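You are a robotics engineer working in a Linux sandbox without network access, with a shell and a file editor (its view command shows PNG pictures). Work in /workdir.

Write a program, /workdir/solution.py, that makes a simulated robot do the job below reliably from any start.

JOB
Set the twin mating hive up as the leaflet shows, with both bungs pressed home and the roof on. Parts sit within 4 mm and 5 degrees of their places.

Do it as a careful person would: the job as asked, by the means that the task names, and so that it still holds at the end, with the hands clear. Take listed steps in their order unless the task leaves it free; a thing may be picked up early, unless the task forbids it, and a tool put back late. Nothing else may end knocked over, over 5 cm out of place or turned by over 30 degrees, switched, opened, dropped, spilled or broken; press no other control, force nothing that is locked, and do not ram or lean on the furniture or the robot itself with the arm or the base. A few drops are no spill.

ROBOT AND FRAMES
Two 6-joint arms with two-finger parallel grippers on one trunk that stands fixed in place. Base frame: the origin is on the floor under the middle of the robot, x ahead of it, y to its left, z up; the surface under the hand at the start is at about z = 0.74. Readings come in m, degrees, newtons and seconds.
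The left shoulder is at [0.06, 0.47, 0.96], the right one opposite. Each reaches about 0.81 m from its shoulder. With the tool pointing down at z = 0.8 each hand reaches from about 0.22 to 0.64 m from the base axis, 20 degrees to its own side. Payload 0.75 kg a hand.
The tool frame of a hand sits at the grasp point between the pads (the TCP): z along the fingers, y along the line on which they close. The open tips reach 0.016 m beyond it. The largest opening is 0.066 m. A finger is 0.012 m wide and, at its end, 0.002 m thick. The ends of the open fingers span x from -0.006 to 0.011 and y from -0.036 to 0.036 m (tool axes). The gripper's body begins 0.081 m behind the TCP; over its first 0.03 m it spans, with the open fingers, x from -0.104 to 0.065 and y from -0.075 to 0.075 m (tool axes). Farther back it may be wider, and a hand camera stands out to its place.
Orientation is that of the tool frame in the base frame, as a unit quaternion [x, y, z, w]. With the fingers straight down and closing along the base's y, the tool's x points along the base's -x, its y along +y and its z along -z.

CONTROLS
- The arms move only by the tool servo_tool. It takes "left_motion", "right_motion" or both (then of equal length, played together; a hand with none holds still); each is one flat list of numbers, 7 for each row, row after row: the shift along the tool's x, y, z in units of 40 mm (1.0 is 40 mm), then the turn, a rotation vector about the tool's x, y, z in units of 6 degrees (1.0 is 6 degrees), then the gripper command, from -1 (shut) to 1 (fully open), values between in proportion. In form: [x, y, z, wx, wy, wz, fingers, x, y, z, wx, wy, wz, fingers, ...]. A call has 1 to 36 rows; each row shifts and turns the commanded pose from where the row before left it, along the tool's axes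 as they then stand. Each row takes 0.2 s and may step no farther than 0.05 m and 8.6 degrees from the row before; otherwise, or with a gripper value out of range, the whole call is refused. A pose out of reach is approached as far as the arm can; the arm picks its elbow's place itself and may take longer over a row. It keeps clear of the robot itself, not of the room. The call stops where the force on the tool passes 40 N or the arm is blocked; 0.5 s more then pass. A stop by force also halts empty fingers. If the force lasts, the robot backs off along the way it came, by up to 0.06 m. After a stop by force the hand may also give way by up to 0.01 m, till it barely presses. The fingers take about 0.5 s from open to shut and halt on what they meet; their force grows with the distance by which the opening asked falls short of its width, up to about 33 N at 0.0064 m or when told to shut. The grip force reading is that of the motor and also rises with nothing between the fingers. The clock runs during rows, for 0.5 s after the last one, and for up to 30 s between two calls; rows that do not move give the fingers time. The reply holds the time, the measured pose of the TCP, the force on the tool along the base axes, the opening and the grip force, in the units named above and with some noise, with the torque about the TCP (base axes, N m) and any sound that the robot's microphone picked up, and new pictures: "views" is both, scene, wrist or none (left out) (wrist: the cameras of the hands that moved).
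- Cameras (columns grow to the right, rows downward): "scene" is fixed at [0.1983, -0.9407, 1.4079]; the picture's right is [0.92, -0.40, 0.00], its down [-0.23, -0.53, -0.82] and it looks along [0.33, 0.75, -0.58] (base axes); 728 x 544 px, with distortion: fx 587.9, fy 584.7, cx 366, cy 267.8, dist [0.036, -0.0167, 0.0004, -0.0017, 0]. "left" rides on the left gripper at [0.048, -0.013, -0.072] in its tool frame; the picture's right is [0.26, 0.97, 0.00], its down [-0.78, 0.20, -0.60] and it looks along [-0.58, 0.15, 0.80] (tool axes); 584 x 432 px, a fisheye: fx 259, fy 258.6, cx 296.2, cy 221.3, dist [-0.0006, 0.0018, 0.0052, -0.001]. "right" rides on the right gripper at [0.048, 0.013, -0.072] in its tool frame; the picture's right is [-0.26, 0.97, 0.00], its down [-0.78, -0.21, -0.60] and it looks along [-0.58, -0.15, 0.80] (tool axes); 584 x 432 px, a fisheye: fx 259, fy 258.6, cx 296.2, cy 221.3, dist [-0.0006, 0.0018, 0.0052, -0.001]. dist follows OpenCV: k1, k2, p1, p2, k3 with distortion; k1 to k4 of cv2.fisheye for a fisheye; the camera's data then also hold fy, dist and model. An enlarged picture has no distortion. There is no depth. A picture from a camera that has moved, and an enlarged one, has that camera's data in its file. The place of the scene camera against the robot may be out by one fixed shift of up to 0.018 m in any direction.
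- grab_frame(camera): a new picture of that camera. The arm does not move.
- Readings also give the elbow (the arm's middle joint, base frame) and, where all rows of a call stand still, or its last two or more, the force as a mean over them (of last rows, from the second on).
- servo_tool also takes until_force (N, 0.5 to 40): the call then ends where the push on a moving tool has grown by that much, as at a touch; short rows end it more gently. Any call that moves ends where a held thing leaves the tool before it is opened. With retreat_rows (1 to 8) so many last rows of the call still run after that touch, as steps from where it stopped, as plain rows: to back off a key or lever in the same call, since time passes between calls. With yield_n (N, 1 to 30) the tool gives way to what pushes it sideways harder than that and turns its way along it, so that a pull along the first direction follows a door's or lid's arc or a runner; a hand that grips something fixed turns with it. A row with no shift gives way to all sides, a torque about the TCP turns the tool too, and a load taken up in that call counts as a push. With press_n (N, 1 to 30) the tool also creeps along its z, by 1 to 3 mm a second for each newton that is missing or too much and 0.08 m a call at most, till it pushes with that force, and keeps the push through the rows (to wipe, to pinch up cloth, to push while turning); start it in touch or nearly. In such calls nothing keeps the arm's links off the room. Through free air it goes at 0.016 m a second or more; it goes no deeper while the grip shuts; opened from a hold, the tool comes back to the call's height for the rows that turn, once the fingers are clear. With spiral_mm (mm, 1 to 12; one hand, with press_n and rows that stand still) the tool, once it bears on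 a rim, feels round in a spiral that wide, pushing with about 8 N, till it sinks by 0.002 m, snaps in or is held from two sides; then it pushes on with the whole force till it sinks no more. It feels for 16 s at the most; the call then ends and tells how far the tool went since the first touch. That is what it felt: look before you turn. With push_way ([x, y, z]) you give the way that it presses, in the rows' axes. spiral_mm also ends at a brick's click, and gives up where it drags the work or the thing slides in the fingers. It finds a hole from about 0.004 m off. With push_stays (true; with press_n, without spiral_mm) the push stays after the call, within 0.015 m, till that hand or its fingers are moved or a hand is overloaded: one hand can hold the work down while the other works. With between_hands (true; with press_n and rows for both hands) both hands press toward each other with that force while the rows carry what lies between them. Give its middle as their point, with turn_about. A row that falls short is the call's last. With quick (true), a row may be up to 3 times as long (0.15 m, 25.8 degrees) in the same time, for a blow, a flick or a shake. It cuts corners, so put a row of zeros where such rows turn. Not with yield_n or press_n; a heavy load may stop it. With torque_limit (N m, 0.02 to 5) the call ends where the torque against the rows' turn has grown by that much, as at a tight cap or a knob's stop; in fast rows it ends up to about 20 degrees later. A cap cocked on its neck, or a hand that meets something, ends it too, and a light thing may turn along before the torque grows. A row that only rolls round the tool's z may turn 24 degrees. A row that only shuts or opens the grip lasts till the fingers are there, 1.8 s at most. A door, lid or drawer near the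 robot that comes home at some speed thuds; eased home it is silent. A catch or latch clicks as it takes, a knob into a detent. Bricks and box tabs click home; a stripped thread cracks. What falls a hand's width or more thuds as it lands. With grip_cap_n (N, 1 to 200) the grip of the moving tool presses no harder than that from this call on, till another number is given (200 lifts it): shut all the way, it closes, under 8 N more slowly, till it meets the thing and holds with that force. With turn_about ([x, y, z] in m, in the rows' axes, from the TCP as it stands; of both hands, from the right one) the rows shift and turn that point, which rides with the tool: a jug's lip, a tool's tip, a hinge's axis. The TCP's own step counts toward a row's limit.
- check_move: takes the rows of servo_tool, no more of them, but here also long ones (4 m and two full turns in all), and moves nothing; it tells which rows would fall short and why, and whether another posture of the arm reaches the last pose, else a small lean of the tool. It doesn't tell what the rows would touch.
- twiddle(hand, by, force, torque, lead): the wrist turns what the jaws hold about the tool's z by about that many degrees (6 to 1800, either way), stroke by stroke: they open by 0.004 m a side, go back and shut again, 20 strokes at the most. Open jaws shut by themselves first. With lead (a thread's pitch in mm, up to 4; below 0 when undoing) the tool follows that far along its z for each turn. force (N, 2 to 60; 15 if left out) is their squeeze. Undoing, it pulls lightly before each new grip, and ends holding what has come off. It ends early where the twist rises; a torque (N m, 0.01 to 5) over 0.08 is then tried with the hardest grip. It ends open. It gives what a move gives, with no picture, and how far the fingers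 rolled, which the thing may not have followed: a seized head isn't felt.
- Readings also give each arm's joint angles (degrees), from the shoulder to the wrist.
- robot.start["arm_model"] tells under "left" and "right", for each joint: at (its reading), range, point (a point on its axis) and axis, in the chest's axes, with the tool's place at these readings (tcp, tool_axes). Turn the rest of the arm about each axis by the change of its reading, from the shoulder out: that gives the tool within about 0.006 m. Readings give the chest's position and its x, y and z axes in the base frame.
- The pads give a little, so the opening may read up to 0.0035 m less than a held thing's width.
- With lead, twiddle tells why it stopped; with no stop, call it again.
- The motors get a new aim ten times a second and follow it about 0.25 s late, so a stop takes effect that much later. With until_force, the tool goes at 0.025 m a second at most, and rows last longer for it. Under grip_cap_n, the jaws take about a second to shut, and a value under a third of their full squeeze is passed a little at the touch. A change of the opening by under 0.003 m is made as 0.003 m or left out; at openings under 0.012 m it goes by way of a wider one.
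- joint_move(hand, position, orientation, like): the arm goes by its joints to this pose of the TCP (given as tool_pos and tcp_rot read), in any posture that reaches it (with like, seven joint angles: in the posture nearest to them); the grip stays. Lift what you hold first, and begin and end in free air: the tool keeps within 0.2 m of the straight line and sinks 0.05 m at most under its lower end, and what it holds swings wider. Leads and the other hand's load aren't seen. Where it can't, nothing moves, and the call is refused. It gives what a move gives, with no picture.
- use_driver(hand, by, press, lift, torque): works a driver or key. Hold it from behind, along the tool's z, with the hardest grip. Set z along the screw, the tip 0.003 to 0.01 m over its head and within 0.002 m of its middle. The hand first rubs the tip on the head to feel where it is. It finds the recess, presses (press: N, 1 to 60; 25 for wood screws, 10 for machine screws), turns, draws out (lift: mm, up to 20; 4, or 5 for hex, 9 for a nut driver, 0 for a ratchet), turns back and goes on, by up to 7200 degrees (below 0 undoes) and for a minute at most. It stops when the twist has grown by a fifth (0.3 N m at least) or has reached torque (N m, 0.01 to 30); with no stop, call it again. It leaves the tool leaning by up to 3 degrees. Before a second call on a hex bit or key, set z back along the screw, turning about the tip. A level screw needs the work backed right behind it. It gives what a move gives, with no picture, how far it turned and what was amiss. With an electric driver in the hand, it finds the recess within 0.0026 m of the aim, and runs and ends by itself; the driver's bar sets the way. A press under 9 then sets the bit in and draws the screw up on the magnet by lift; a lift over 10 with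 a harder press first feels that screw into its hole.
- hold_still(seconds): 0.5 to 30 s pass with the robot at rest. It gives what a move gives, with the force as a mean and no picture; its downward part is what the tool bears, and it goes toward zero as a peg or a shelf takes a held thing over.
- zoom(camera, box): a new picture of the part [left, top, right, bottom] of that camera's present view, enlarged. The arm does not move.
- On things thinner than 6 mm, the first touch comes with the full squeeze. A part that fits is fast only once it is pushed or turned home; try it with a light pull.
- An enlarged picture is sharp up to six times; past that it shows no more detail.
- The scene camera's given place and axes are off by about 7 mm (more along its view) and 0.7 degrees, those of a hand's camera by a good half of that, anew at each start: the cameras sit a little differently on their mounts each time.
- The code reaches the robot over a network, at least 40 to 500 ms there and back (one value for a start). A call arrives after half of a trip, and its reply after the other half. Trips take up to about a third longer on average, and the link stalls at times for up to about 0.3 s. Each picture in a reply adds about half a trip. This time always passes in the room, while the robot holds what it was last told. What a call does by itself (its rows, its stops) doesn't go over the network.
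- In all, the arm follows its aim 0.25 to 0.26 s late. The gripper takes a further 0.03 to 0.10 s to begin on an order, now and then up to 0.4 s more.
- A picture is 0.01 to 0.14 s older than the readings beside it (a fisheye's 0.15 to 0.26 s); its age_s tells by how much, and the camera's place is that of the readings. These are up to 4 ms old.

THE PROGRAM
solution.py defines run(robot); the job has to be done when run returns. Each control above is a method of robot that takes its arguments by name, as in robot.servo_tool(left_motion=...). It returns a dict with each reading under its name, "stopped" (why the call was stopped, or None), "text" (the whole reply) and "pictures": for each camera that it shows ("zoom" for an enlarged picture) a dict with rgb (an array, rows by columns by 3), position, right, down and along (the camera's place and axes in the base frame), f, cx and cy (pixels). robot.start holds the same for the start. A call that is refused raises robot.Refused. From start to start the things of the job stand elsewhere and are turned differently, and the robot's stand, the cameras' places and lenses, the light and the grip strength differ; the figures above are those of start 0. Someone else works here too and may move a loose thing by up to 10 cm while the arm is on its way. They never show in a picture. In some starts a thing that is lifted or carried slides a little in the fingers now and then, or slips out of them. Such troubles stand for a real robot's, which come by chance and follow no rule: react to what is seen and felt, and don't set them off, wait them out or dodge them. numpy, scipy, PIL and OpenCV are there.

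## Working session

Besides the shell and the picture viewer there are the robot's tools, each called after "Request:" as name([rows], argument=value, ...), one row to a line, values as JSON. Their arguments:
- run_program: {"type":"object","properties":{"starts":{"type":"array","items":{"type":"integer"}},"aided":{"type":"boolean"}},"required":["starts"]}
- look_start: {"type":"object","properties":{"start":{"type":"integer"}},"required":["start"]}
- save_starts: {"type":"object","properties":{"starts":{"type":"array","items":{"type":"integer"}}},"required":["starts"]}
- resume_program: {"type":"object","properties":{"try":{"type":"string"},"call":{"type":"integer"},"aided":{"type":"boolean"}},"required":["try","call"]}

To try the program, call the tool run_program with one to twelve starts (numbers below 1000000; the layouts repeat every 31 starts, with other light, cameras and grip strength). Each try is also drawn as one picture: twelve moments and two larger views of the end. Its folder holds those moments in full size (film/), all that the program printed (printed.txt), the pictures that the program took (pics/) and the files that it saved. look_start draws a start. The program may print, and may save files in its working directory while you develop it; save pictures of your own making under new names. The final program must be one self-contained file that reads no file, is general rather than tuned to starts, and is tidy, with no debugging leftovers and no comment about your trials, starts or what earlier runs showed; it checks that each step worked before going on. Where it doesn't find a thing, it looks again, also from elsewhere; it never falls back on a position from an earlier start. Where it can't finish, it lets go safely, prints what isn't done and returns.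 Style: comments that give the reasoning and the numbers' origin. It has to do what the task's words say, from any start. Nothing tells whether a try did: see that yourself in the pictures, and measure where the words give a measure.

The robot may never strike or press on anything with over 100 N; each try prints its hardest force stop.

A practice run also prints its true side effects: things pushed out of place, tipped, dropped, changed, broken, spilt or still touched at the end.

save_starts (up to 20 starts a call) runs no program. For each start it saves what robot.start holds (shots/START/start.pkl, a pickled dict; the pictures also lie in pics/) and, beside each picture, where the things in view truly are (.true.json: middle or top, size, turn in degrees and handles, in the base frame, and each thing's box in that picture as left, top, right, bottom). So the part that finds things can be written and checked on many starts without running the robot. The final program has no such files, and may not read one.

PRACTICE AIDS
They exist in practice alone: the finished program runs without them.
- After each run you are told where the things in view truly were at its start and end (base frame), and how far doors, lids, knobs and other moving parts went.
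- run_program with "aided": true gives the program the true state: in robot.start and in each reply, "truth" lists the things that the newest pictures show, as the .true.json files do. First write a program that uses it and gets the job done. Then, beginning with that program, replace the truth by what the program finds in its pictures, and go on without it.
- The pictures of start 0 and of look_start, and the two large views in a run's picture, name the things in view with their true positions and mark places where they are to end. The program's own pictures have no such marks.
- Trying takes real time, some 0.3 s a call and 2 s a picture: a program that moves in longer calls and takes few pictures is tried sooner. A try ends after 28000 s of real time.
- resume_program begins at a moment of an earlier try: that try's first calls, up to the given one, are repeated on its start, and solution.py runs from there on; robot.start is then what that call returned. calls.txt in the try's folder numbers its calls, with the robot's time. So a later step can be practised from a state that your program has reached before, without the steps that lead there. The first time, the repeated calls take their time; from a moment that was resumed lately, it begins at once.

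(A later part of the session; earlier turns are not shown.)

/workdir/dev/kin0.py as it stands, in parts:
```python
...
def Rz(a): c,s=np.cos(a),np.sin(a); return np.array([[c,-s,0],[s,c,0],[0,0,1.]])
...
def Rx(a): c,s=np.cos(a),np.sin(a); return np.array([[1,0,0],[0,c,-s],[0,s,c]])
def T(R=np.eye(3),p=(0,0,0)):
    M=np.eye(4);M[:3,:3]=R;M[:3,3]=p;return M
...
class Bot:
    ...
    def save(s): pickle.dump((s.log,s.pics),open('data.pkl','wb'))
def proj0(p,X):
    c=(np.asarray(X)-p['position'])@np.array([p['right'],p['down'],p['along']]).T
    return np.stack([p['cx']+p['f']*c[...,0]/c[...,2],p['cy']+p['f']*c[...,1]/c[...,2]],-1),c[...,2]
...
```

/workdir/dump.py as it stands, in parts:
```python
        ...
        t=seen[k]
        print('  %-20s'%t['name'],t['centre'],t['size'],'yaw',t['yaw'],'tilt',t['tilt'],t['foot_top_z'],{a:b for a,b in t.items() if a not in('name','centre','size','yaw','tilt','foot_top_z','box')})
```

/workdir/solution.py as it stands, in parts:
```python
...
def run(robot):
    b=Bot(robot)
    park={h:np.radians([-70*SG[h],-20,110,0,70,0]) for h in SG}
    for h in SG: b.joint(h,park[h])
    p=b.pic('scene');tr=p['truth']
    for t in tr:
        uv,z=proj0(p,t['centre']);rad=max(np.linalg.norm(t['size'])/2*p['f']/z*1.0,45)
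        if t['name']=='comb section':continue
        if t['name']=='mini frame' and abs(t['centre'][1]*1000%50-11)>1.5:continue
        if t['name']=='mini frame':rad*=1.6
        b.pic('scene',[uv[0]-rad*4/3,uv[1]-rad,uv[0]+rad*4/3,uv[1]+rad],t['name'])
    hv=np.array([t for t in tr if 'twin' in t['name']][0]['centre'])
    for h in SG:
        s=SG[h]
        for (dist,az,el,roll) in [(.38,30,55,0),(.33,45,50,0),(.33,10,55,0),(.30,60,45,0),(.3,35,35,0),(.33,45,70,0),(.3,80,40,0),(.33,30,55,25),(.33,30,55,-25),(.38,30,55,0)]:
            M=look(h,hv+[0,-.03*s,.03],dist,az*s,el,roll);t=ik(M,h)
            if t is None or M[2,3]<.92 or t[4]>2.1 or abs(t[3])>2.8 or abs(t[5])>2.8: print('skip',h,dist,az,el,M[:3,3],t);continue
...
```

View /workdir/v/a.png

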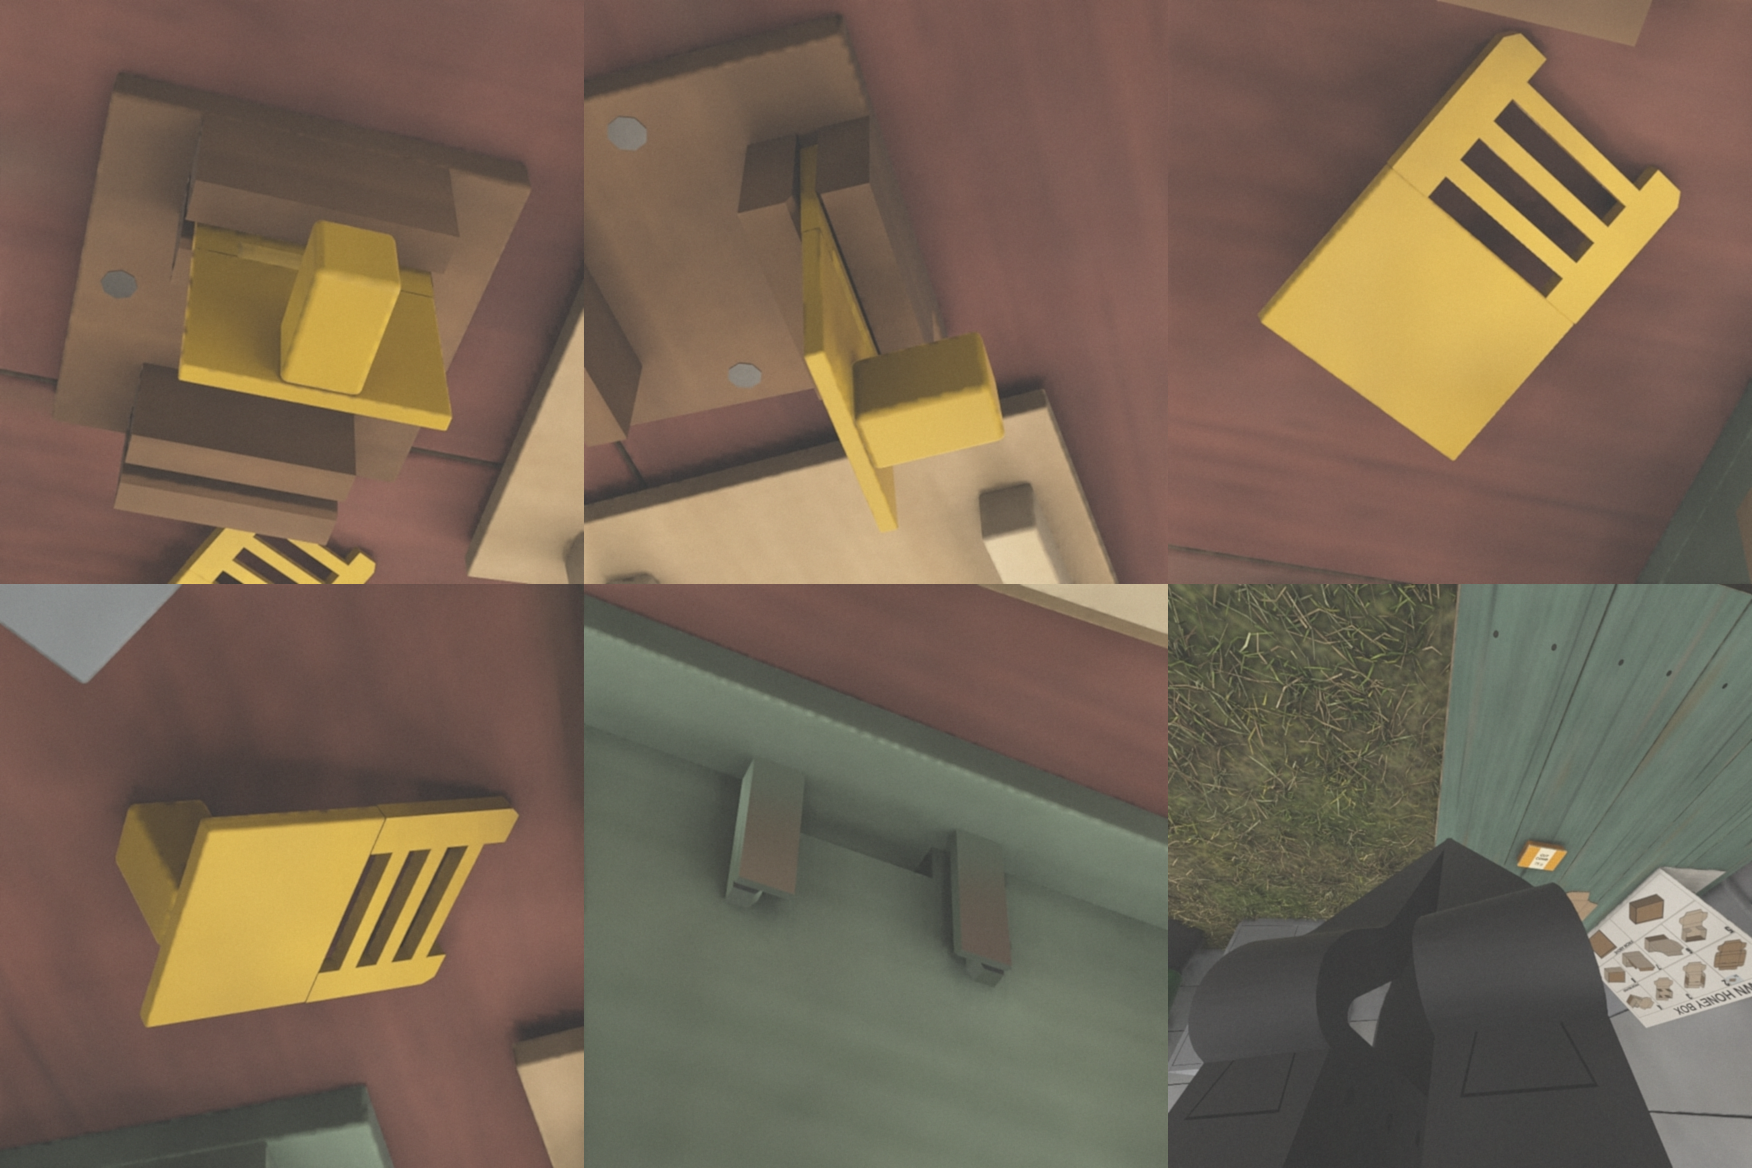

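```bash
cd /workdir; cat > dev/util.py <<'E'
import pickle,numpy as np,json,glob,os
from PIL import Image
def mont(ims,out,cols,scale=1):
    import cv2
    if scale!=1: ims=[cv2.resize(i,None,fx=scale,fy=scale,interpolation=cv2.INTER_AREA if scale<1 else cv2.INTER_CUBIC) for i in ims]
    h=max(i.shape[0] for i in ims);w=max(i.shape[1] for i in ims)
    M=np.zeros((h*((len(ims)+cols-1)//cols),w*min(cols,len(ims)),3),np.uint8)
    for k,i in enumerate(ims):M[k//cols*h:k//cols*h+i.shape[0],k%cols*w:k%cols*w+i.shape[1]]=i
    Image.fromarray(M).save(out)
def load(png):
    p=json.load(open(png[:-4]+'.json'));p={k:np.array(v) if isinstance(v,list) else v for k,v in p.items()}
    p['rgb']=np.array(Image.open(png).convert('RGB'));return p
E
python3 - <<'E'
import sys;sys.path.insert(0,'dev')
from util import *
log,pics=pickle.load(open('runs/006_start12/data.pkl','rb'))
mont([pics[i]['rgb'] for i in (1,2,3,7,9,10)],'v/a.png',2)
E
```

```text
(no output)
```

View /workdir/v/a.png

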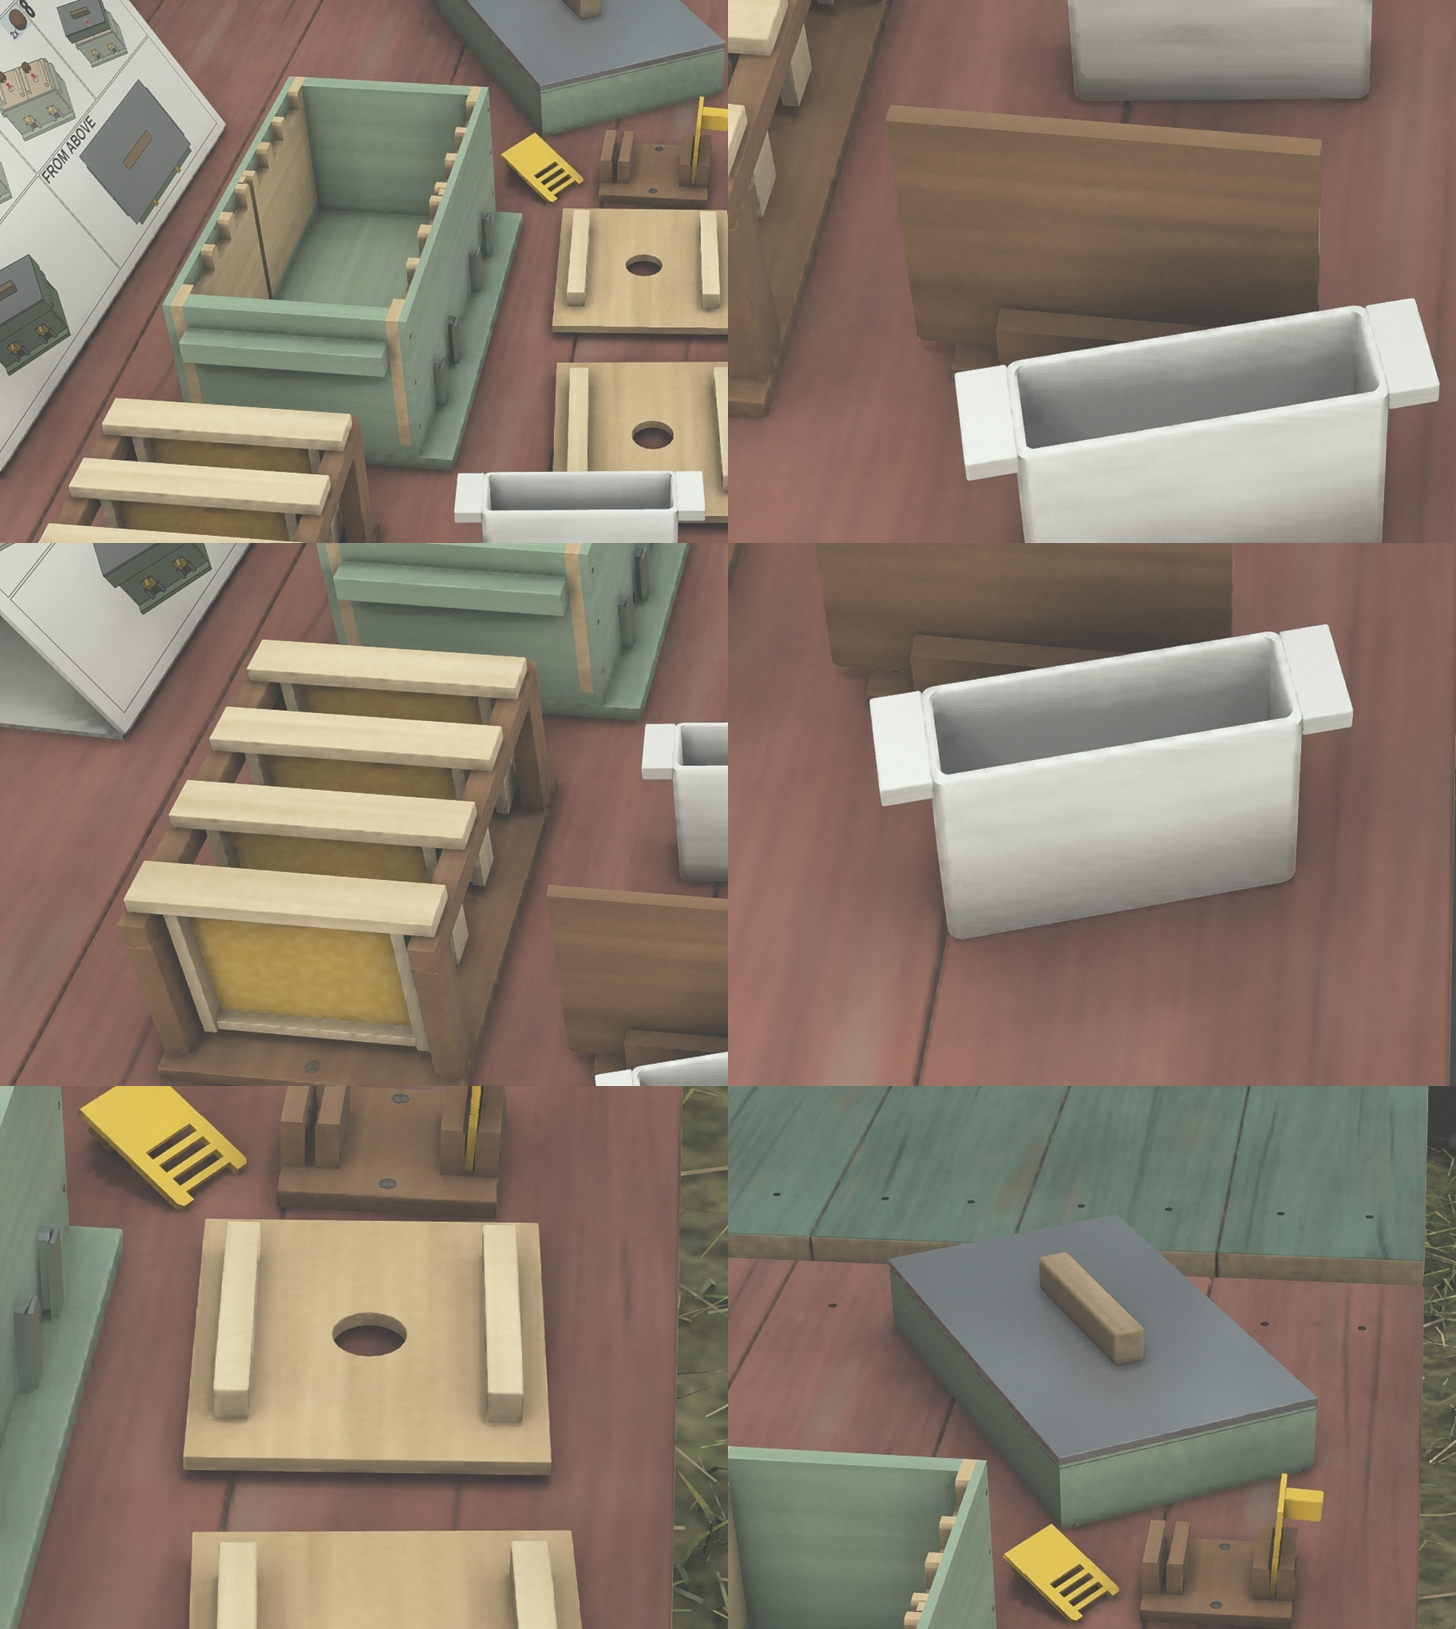

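```bash
cd /workdir/dev; cat > dims.py <<'E'
"""dev tool: fit dimensions of box models to pictures"""
import numpy as np,cv2,pickle
from scipy.optimize import least_squares
from kin0 import *
from util import *
def mir(bs,ax):
    out=[]
    for b in bs:
        c=list(b);c[2*ax],c[2*ax+1]=-b[2*ax+1],-b[2*ax];out+=[b,tuple(c)]
    return out
D=dict(hx=134,hy=72,hb=92,hf=10,hz=115,ho=66,hi=58,hl=103,he=122,cx=149,cy=58,c0=88,c1=100,
 g=3.5,t1=10,t2=34,t3=42,t4=66,t5=74,t6=110,tz=115,
 ch=62,cw0=20.5,cw1=24,cl0=15,cd=4,cd1=7,cz=42,
 dx=63.5,dy=3,dz=104,sx=55,sy=20,sz=8,jx=35,jy0=3.5,jy1=11,jz=30,
 fx=66,fy=11,fz=90,ft=81,fs0=49,fs1=54,fsy=9,fb=5,fby=5,
 ex=53,ey=16,ez=80,ew=2,lx=66,ly=14,lz=73,
 vx=61,vy=70.5,v0=4,v1=10,bx0=41,bx1=53,by=50,bz=23.5,
 rx=145,ry=83,rz=48,rm=46,ax=50,ay=10,az=70,
 kx=72,ky=92,kz=8,px0=58,px1=70,py0=76,py1=88,pz=85,qz=95,
 ux=20,uy=3,uz=55,tx=6,ty=24,tz0=37,tz1=53,wx=13,w0=4,w1=6.5,w2=11,w3=14,w4=18.5,w5=21,w6=25.5,
 nx=40,ny=30,nz=8,mx0=20,mx1=28,mx2=32,mx3=40,my=20,mz=30)
def models(d):
    globals().update({'_'+k:v for k,v in d.items()});m={}
    m['hive']=[(-_hx,_hx,-_hb,_hy,0,_hf,0)]+mir([(-_hx,_hx,_ho,_hy,_hf,_hz,0)],1)+mir([(_he,_hx,-_hi,_hi,_hf,_hz,0),(_hx,_cx,-_cy,_cy,_c0,_c1,0)],0)\
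      +mir(mir([(_g,_hx,_hi,_ho,_hf,_hl,1),(_g,_t1,_hi,_ho,_hl,_tz,1),(_t2,_t3,_hi,_ho,_hl,_tz,1),(_t4,_t5,_hi,_ho,_hl,_tz,1),(_t6,_hx,_hi,_ho,_hl,_hz,1)],0),1)\
      +mir([(_ch+_cw0,_ch+_cw1,-_hy-_cd,-_hy,_hf,_cz,2),(_ch-_cw1,_ch-_cw0,-_hy-_cd,-_hy,_hf,_cz,2),(_ch+_cl0,_ch+_cw1,-_hy-_cd1,-_hy-_cd,_hf,_cz,2),(_ch-_cw1,_ch-_cl0,-_hy-_cd1,-_hy-_cd,_hf,_cz,2)],0)
    m['divider']=[(-_dx,_dx,-_dy,_dy,0,_dz,3)]
    m['dstand']=[(-_sx,_sx,-_sy,_sy,0,_sz,4)]+mir([(-_jx,_jx,_jy0,_jy1,_sz,_jz,4)],1)
    m['frame']=[(-_fx,_fx,-_fy,_fy,_ft,_fz,1),(-_fs0,_fs0,-_fby,_fby,0,_fb,1),(-_fs0,_fs0,-1,1,_fb,_ft,5)]+mir([(_fs0,_fs1,-_fsy,_fsy,0,_ft,1)],0)
    m['feeder']=[(-_ex,_ex,-_ey,_ey,0,2,6)]+mir([(-_ex,_ex,_ey-_ew,_ey,2,_ez,6)],1)+mir([(_ex-_ew,_ex,-_ey+_ew,_ey-_ew,2,_ez,6),(_ex,_lx,-_ly,_ly,_lz,_ez,6)],0)
    m['cover']=[(-_vx,_vx,-_vy,_vy,_v0,_v1,1)]+mir([(_bx0,_bx1,-_by,_by,_v1,_bz,7)],0)
    m['roof']=[(-_rx,_rx,-_ry,_ry,0,_rm,0),(-_rx,_rx,-_ry,_ry,_rm,_rz,2),(-_ax,_ax,-_ay,_ay,_rz,_az,1)]
    m['rack']=[(-_kx,_kx,-_ky,_ky,0,_kz,4)]+mir(mir([(_px0,_px1,_py0,_py1,_kz,_pz,4)],1)+[(_px0,_px1,-_py1,_py1,_pz,_qz,4)],0)
    m['slide']=[(-_ux,_ux,-_uy,0,_w6,_uz,8),(-_tx,_tx,-_ty,-_uy,_tz0,_tz1,8)]+mir([(_wx,_ux,-_uy,0,0,_w6,8)],0)+[(-_wx,_wx,-_uy,0,a,b,8) for a,b in((_w0,_w1),(_w2,_w3),(_w4,_w5))]
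    m['sstand']=[(-_nx,_nx,-_ny,_ny,0,_nz,4)]+mir([(_mx0,_mx1,-_my,_my,_nz,_mz,4),(_mx2,_mx3,-_my,_my,_nz,_mz,4)],0)
    return {k:np.array(v,float) for k,v in m.items()}
def samples(B,step=1.5):
    """returns box idx, weights (n,3) in [0,1] between lo and hi, axis"""
    lo,hi=B[:,0:6:2],B[:,1:6:2];I=[];W=[];A=[]
    for i in range(len(B)):
        for a in range(3):
            n=max(1,int((hi[i,a]-lo[i,a])/step));b,c=(a+1)%3,(a+2)%3
            for u in(0,1):
                for v in(0,1):
                    w=np.zeros((n,3));w[:,a]=(np.arange(n)+.5)/n;w[:,b]=u;w[:,c]=v;I+=[i]*n;W.append(w);A+=[a]*n
    I,W,A=np.array(I),np.vstack(W),np.array(A);P=lo[I]+W*(hi[I]-lo[I]);E=np.eye(3);mats=[];offs=[]
    for u,v in((1,1),(1,-1),(-1,-1),(-1,1)):
        o=u*E[(A+1)%3]+v*E[(A+2)%3];Q=P+.05*o;ins=((Q[:,None]>lo)&(Q[:,None]<hi)).all(2)
        mats.append(np.where(ins.any(1),B[ins.argmax(1),6],-1));offs.append(o)
    mats=np.array(mats);n=(mats>=0).sum(0);mx=mats.max(0);mn=np.where(mats<0,99,mats).min(0)
    out=sum(o*(m<0)[:,None] for o,m in zip(offs,mats));ok=(n==1)|(n==3)|((n==2)&(mx!=mn))
    return I[ok],W[ok],A[ok],out[ok]/np.maximum(1e-9,np.linalg.norm(out[ok],axis=1))[:,None],n[ok]
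def pts(B,I,W): return (B[I,0:6:2]+W*(B[I,1:6:2]-B[I,0:6:2]))/1000
def xf(M,P): return P@M[:3,:3].T+M[:3,3]
def camT(p): return T(Rot.from_matrix(np.array([p['right'],p['down'],p['along']]).T).as_matrix(),p['position'])
def pr(p,C,X):
    c=(X-C[:3,3])@C[:3,:3];return np.stack([p['cx']+p['f']*c[:,0]/c[:,2],p['cy']+p['f']*c[:,1]/c[:,2]],1)
def blocked(X,o,objs,m):
    bl=np.zeros(len(X),bool)
    for k,M in objs:
        Mi=np.linalg.inv(M);P=xf(Mi,X);d=xf(Mi,o[None])-P;B=m[k]/1000
        with np.errstate(all='ignore'):
            a=(B[None,:,0:6:2]-P[:,None])/d[:,None];b=(B[None,:,1:6:2]-P[:,None])/d[:,None]
        t0=np.minimum(a,b).max(2);t1=np.maximum(a,b).min(2);bl|=((t1>t0)&(t1>0)&(t0<1)).any(1)
    return bl
def dpose(v): return T(Rot.from_rotvec(v[3:]).as_matrix(),v[:3])
NM={'twin mating hive':'hive','divider':'divider','mini frame':'frame','mini feeder':'feeder','inner cover':'cover','mating hive roof':'roof','queen guard slide':'slide'}
def objects(truth):
    o=[]
    for t in truth:
        k=NM.get(t['name'])
        if not k: continue
        c=np.array(t['centre']);R=Rz(np.radians(t['yaw']))
        if k=='slide':
            R=R@Rx(np.radians(t['tilt']));o.append((k,T(R,c-R@[0,-.012,.0275])));continue
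        c[2]=t['foot_top_z'][0]
        if k=='hive':c+=R@[0,.01,0]
        o.append((k,T(R,c)))
        if k=='divider':
            o.append(('dstand',T(p=c-[0,0,.008])));o.append(('rack',T(p=c+[.175,-.067,-.008])));o.append(('sstand',T(p=c+[-.035,-.557,-.008])))
    return o
def visible(p,C,objs,m,S,j):
    k,M=objs[j];I,W,A,out,n=S[k];X=xf(M,pts(m[k],I,W));uv=pr(p,C,X);H,Wd=p['rgb'].shape[:2]
    ok=np.flatnonzero((uv>8).all(1)&(uv<[Wd-8,H-8]).all(1)&((X-C[:3,3])@C[:3,2]>.02))
    ok=ok[~blocked(X[ok]+.0001*out[ok]@M[:3,:3].T,C[:3,3],objs,m)]
    t=pr(p,C,X[ok]+1e-4*M[:3,:3].T[A[ok]])-uv[ok];t/=np.linalg.norm(t,axis=1)[:,None]+1e-12
    return ok,uv[ok],np.stack([-t[:,1],t[:,0]],1)
def search(img,uv,nn,R):
    s=np.arange(-R-1,R+1.01,.5);tt=np.stack([nn[:,1],-nn[:,0]],1)
    pr_=sum(cv2.remap(img,*[(uv[:,k,None]+nn[:,k,None]*s+tt[:,k,None]*a-OFF).astype(np.float32) for k in(0,1)],cv2.INTER_LINEAR) for a in(-1.5,0,1.5))/3
    g=np.linalg.norm(pr_[:,2:]-pr_[:,:-2],axis=2);s=s[1:-1]
    pk=(g[:,1:-1]>=g[:,2:])&(g[:,1:-1]>g[:,:-2]);sc=pk*np.minimum(g[:,1:-1],12)*np.exp(-.5*(s[1:-1]/(R*.6))**2);i=sc.argmax(1)+1;r=np.arange(len(i))
    a,b,c=g[r,i-1],g[r,i],g[r,i+1];return s[i]+.5*np.clip(.5*(a-c)/(a-2*b+c-1e-9),-1,1),np.where(sc.max(1)>0,b,0)
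OFF=.5
def overlay(p,C,objs,m,sc=2):
    S={k:samples(m[k],.5) for k in {k for k,_ in objs}};im=cv2.resize(p['rgb'],None,fx=sc,fy=sc,interpolation=cv2.INTER_CUBIC)
    for j in range(len(objs)):
        ok,uv,nn=visible(p,C,objs,m,S,j);u=(uv*sc).astype(int);im[u[:,1],u[:,0]]=(0,255,255) if j%2 else (255,0,255)
    return im
def fit(views,worlds,cams,d,free,Rs,only=None,objsig=(.001,.01)):
    """views: (pic, world key, cam key, optional mask)."""
    for R in Rs:
        m=models(d);S={k:samples(m[k]) for k in m};obs=[]
        for p,w,c in views:
            img=cv2.GaussianBlur(p['rgb'].astype(np.float32),(0,0),.8)
            for j,(k,M) in enumerate(worlds[w]):
                if (only and k not in only) or (p.get('only') and k not in p['only']):continue
                ok,uv,nn=visible(p,cams[c],worlds[w],m,S,j)
                if 'mask' in p:
                    g=~p['mask'][uv[:,1].astype(int),uv[:,0].astype(int)];ok,uv,nn=ok[g],uv[g],nn[g]
                if len(ok)<10:continue
                dist=np.linalg.norm(M[:3,3]-cams[c][:3,3]);Rp=max(2,round(R*p['f']/dist/1000))
                s,g=search(img,uv,nn,Rp);gd=g>1.2
                obs.append((p,w,c,j,k,S[k][0][ok][gd],S[k][1][ok][gd],(uv+nn*s[:,None])[gd],nn[gd],np.minimum(g[gd]/5,1)*np.where(S[k][4][ok][gd]==3,.5,1),dist/p['f']*1000))
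        ck=sorted({o[2] for o in obs});ok_=sorted({(o[1],o[3]) for o in obs});nf=len(free);N=nf+6*len(ck)+6*len(ok_)
        def res(o,m,C,M): return ((pr(o[0],C,xf(M,pts(m[o[4]],o[5],o[6])))-o[7])*o[8]).sum(1)*o[10]
        ms=[models({**d,k:d[k]+.01}) for k in free];Js=[];rs=[];ws=[]
        for o in obs:
            C,M=cams[o[2]],worlds[o[1]][o[3]][1];r=res(o,m,C,M);J=np.zeros((len(r),N),np.float32)
            for i in range(nf):
                if not np.array_equal(ms[i][o[4]],m[o[4]]):J[:,i]=(res(o,ms[i],C,M)-r)/.01
            for a in range(6):
                e=np.eye(6)[a]*1e-6;J[:,nf+6*ck.index(o[2])+a]=(res(o,m,C@dpose(e),M)-r)/1e-6
                J[:,nf+6*len(ck)+6*ok_.index((o[1],o[3]))+a]=(res(o,m,C,M@dpose(e))-r)/1e-6
            Js.append(J);rs.append(r);ws.append(o[9])
        J,r,w0=np.vstack(Js).astype(float),np.concatenate(rs),np.concatenate(ws)
        sig=[3]*nf+[.02,.02,.02,.05,.05,.05]*len(ck)
        for w,j in ok_:
            k=worlds[w][j][0];sig+=[.001]*3+[.03]*3 if k=='slide' else [objsig[0]*(5 if k in('rack','sstand') else 1)]*2+[1e-6,1e-6,1e-6,objsig[1]]
        x=np.zeros(N)
        for it in range(8):
            e=r+J@x;w=w0/(1+(e/max(.25,R/4))**2)**2/10/max(.25,R/4)**2
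            x=-np.linalg.solve(J.T@(J*w[:,None])+np.diag(1/np.array(sig)**2),J.T@(w*r))
        for i,k in enumerate(free):d[k]+=x[i]
        for i,c in enumerate(ck):cams[c]=cams[c]@dpose(x[nf+6*i:][:6])
        for i,(w_,j) in enumerate(ok_):worlds[w_][j]=(worlds[w_][j][0],worlds[w_][j][1]@dpose(x[nf+6*len(ck)+6*i:][:6]))
        print('R',R,'n',len(r),'med',np.round(np.median(abs(e)),3),'inl',np.round((abs(e)<.4).mean(),2))
E
cat > f1.py <<'E'
from dims import *
log,pics=pickle.load(open('../runs/006_start12/data.pkl','rb'))
tr=pics[0]['truth'];worlds={12:objects(tr)};cams={'s12':camT(pics[0])}
views=[(p,12,'s12') for p in pics[1:13]]
fit(views,worlds,cams,D,[],[20,15,10,8,6,4,3,2],only=['frame','divider','feeder','cover','roof'],objsig=(1e-5,1e-4))
print(np.linalg.inv(camT(pics[0]))@cams['s12'])
pickle.dump((worlds,cams,D),open('st.pkl','wb'))
mont([overlay(pics[i],cams['s12'],worlds[12],models(D),1) for i in (1,2,3,7,9,10)],'../v/a.png',2)
E
time python3 f1.py
```

```text
R 20 n 15937 med 1.766 inl 0.13
R 15 n 15744 med 0.917 inl 0.19
R 10 n 15722 med 0.671 inl 0.29
R 8 n 15723 med 0.643 inl 0.3
R 6 n 15714 med 0.618 inl 0.32
R 4 n 15710 med 0.593 inl 0.36
R 3 n 15646 med 0.554 inl 0.39
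R 2 n 15551 med 0.521 inl 0.42
[[ 9.99907999e-01 -1.35614172e-02  2.84668658e-04 -3.74856931e-03]
 [ 1.35593850e-02  9.99888722e-01  6.21990269e-03  2.86777962e-03]
 [-3.68987676e-04 -6.21547053e-03  9.99980616e-01 -5.38142561e-03]
 [ 0.00000000e+00  0.00000000e+00  0.00000000e+00  1.00000000e+00]]
real	0m10.249s
user	0m11.205s
sys	0m0.235s
```

View /workdir/v/a.png

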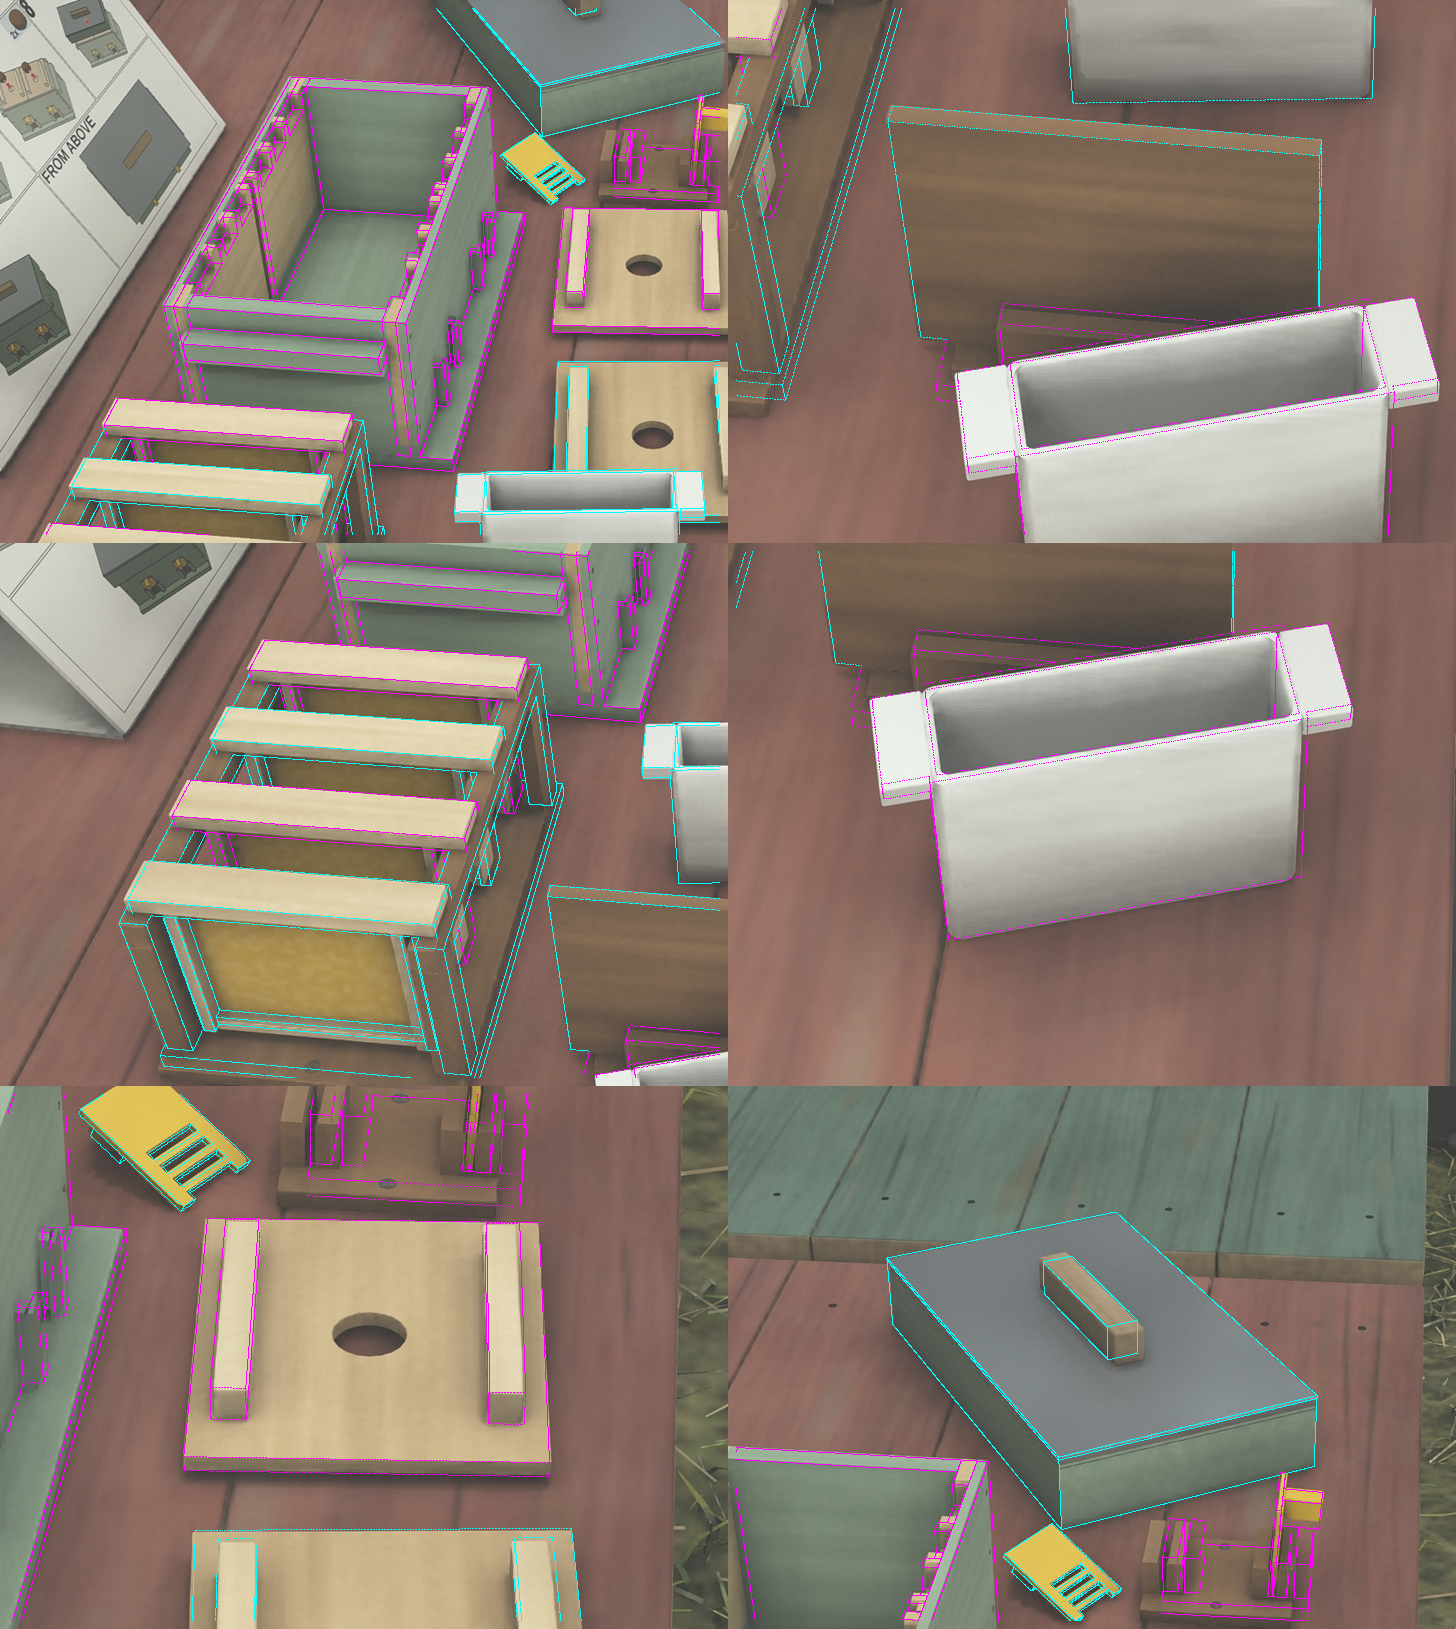

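```bash
cd /workdir/dev; sed -i "s/c+\[-.035,-.557,-.008\]/c+[-.025,-.557,-.008]/; s/ax=50,ay=10/ax=55,ay=10/; s/kx=72,ky=92,kz=8,px0=58,px1=70,py0=76,py1=88/kx=68,ky=96,kz=8,px0=56,px1=68,py0=78,py1=90/; s/sx=55,sy=20/sx=50,sy=20/; s/hi=58,hl/hi=59,hl/;s/ho=66/ho=67/" dims.py; cat > f2.py <<'E'
from dims import *
def truth(s):
    seen={}
    for c in ['scene','left','right']:
        for t in json.load(open(f'../shots/{s}/pics/000_{c}.true.json'))['things']:seen[(t['name'],tuple(t['centre']))]=t
    return list(seen.values())
worlds={};cams={};views=[]
for s,dirs in {12:['006_start12'],8:['005_start8'],3:['005_start3'],0:['003_start0','005_start0']}.items():
    worlds[s]=objects(truth(s))
    for d in dirs:
        for f in sorted(glob.glob(f'../runs/{d}/pics/*zoom.png')):
            p=load(f)
            if p['rgb'].shape[1]!=728:continue
            p['file']=f;cams[s]=camT(p);views.append((p,s,s))
print(len(views))
fit(views,worlds,cams,D,[],[20,12,8,5,3],only=['frame','divider','feeder','cover','roof'],objsig=(1e-5,1e-4))
fit(views,worlds,cams,D,[],[4,3,2])
fixed=('hz','dx','dy','dz','fx','fy','fz','ez','sz')
fit(views,worlds,cams,D,[k for k in D if k not in fixed],[4,3,3,2,2,1.5,1.5,1,1])
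print({k:round(float(v),1) for k,v in D.items()})
for s in worlds:
    o=dict(worlds[s]);print(s,[(k,np.round((o[k]-o['divider'])[:3,3],4),np.round(np.degrees(np.arctan2(o[k][1,0],o[k][0,0])),2)) for k in('rack','sstand','dstand')])
pickle.dump((worlds,cams,D,views),open('st.pkl','wb'))
E
time python3 f2.py
```

```text
53
R 20 n 64931 med 2.783 inl 0.09
R 12 n 64124 med 1.398 inl 0.18
R 8 n 63387 med 0.958 inl 0.25
R 5 n 62243 med 0.801 inl 0.29
R 3 n 60312 med 0.663 inl 0.35
R 4 n 138487 med 0.703 inl 0.37
R 3 n 135913 med 0.535 inl 0.43
R 2 n 130618 med 0.393 inl 0.5
R 4 n 138618 med 0.32 inl 0.54
R 3 n 137998 med 0.248 inl 0.6
R 3 n 139124 med 0.234 inl 0.62
R 2 n 133664 med 0.19 inl 0.67
R 2 n 133725 med 0.183 inl 0.67
R 1.5 n 130458 med 0.165 inl 0.7
R 1.5 n 130687 med 0.164 inl 0.69
R 1 n 125969 med 0.145 inl 0.73
R 1 n 122416 med 0.14 inl 0.73
{'hx': 134.1, 'hy': 72.2, 'hb': 92.0, 'hf': 9.2, 'hz': 115.0, 'ho': 67.1, 'hi': 60.1, 'hl': 104.1, 'he': 121.9, 'cx': 148.9, 'cy': 59.9, 'c0': 85.4, 'c1': 99.3, 'g': 3.3, 't1': 10.8, 't2': 34.4, 't3': 45.8, 't4': 69.2, 't5': 72.1, 't6': 110.0, 'tz': 115.0, 'ch': 59.9, 'cw0': 21.7, 'cw1': 26.1, 'cl0': 16.0, 'cd': 3.7, 'cd1': 6.6, 'cz': 41.8, 'dx': 63.5, 'dy': 3.0, 'dz': 104.0, 'sx': 50.8, 'sy': 20.1, 'sz': 8.0, 'jx': 35.1, 'jy0': 2.8, 'jy1': 10.9, 'jz': 30.3, 'fx': 66.0, 'fy': 11.0, 'fz': 90.0, 'ft': 82.9, 'fs0': 49.1, 'fs1': 55.1, 'fsy': 8.6, 'fb': 6.5, 'fby': 6.9, 'ex': 51.8, 'ey': 15.9, 'ez': 80.0, 'ew': 2.7, 'lx': 66.1, 'ly': 15.0, 'lz': 73.0, 'vx': 61.3, 'vy': 70.4, 'v0': 4.4, 'v1': 9.9, 'bx0': 40.2, 'bx1': 52.0, 'by': 49.8, 'bz': 22.9, 'rx': 145.0, 'ry': 83.0, 'rz': 46.9, 'rm': 46.9, 'ax': 59.6, 'ay': 9.8, 'az': 68.4, 'kx': 69.4, 'ky': 98.0, 'kz': 0.0, 'px0': 56.6, 'px1': 68.1, 'py0': 72.7, 'py1': 90.2, 'pz': 78.5, 'qz':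 91.9, 'ux': 20.1, 'uy': 2.9, 'uz': 54.9, 'tx': 5.8, 'ty': 23.1, 'tz0': 37.1, 'tz1': 54.4, 'wx': 12.9, 'w0': 4.3, 'w1': 7.4, 'w2': 11.5, 'w3': 14.7, 'w4': 18.8, 'w5': 22.0, 'w6': 26.0, 'nx': 40.6, 'ny': 29.6, 'nz': 10.9, 'mx0': 18.9, 'mx1': 27.0, 'mx2': 32.9, 'mx3': 41.0, 'my': 23.4, 'mz': 30.2}
12 [('rack', array([ 0.1766, -0.0696, -0.008 ]), np.float64(-0.1)), ('sstand', array([-0.0258, -0.5591, -0.008 ]), np.float64(-0.16)), ('dstand', array([-0.0003,  0.0026, -0.008 ]), np.float64(0.03))]
8 [('rack', array([ 0.1784, -0.0649, -0.008 ]), np.float64(0.81)), ('sstand', array([-0.0263, -0.5644, -0.008 ]), np.float64(0.38)), ('dstand', array([ 0.0004, -0.0025, -0.008 ]), np.float64(-0.91))]
3 [('rack', array([ 0.1766, -0.0681, -0.008 ]), np.float64(0.06)), ('sstand', array([-0.0254, -0.5539, -0.008 ]), np.float64(0.04)), ('dstand', array([-0.0003,  0.0022, -0.008 ]), np.float64(0.04))]
0 [('rack', array([ 0.18  , -0.0538, -0.008 ]), np.float64(1.85)), ('sstand', array([-0.0234, -0.5586, -0.008 ]), np.float64(-0.08)), ('dstand', array([ 0.0005,  0.0039, -0.008 ]), np.float64(-0.49))]
real	2m27.360s
user	3m17.621s
sys	0m9.771s
```

```bash
cd /workdir/dev; cat > f3.py <<'E'
from dims import *
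worlds,cams,D,views=pickle.load(open('st.pkl','rb'))
def v(name,sc=1):
    p,w,c=[x for x in views if name in x[0]['file']][0];return overlay(p,cams[c],worlds[w],models(D),sc),cv2.resize(p['rgb'],None,fx=sc,fy=sc,interpolation=cv2.INTER_CUBIC)
a,b=v('003_start0/pics/008',3);c,d=v('003_start0/pics/011',2)
mont([a[60:560,100:1700],b[60:560,100:1700],c[30:760,0:1400]],'../v/a.png',1)
E
python3 f3.py
```

```text
(no output)
```

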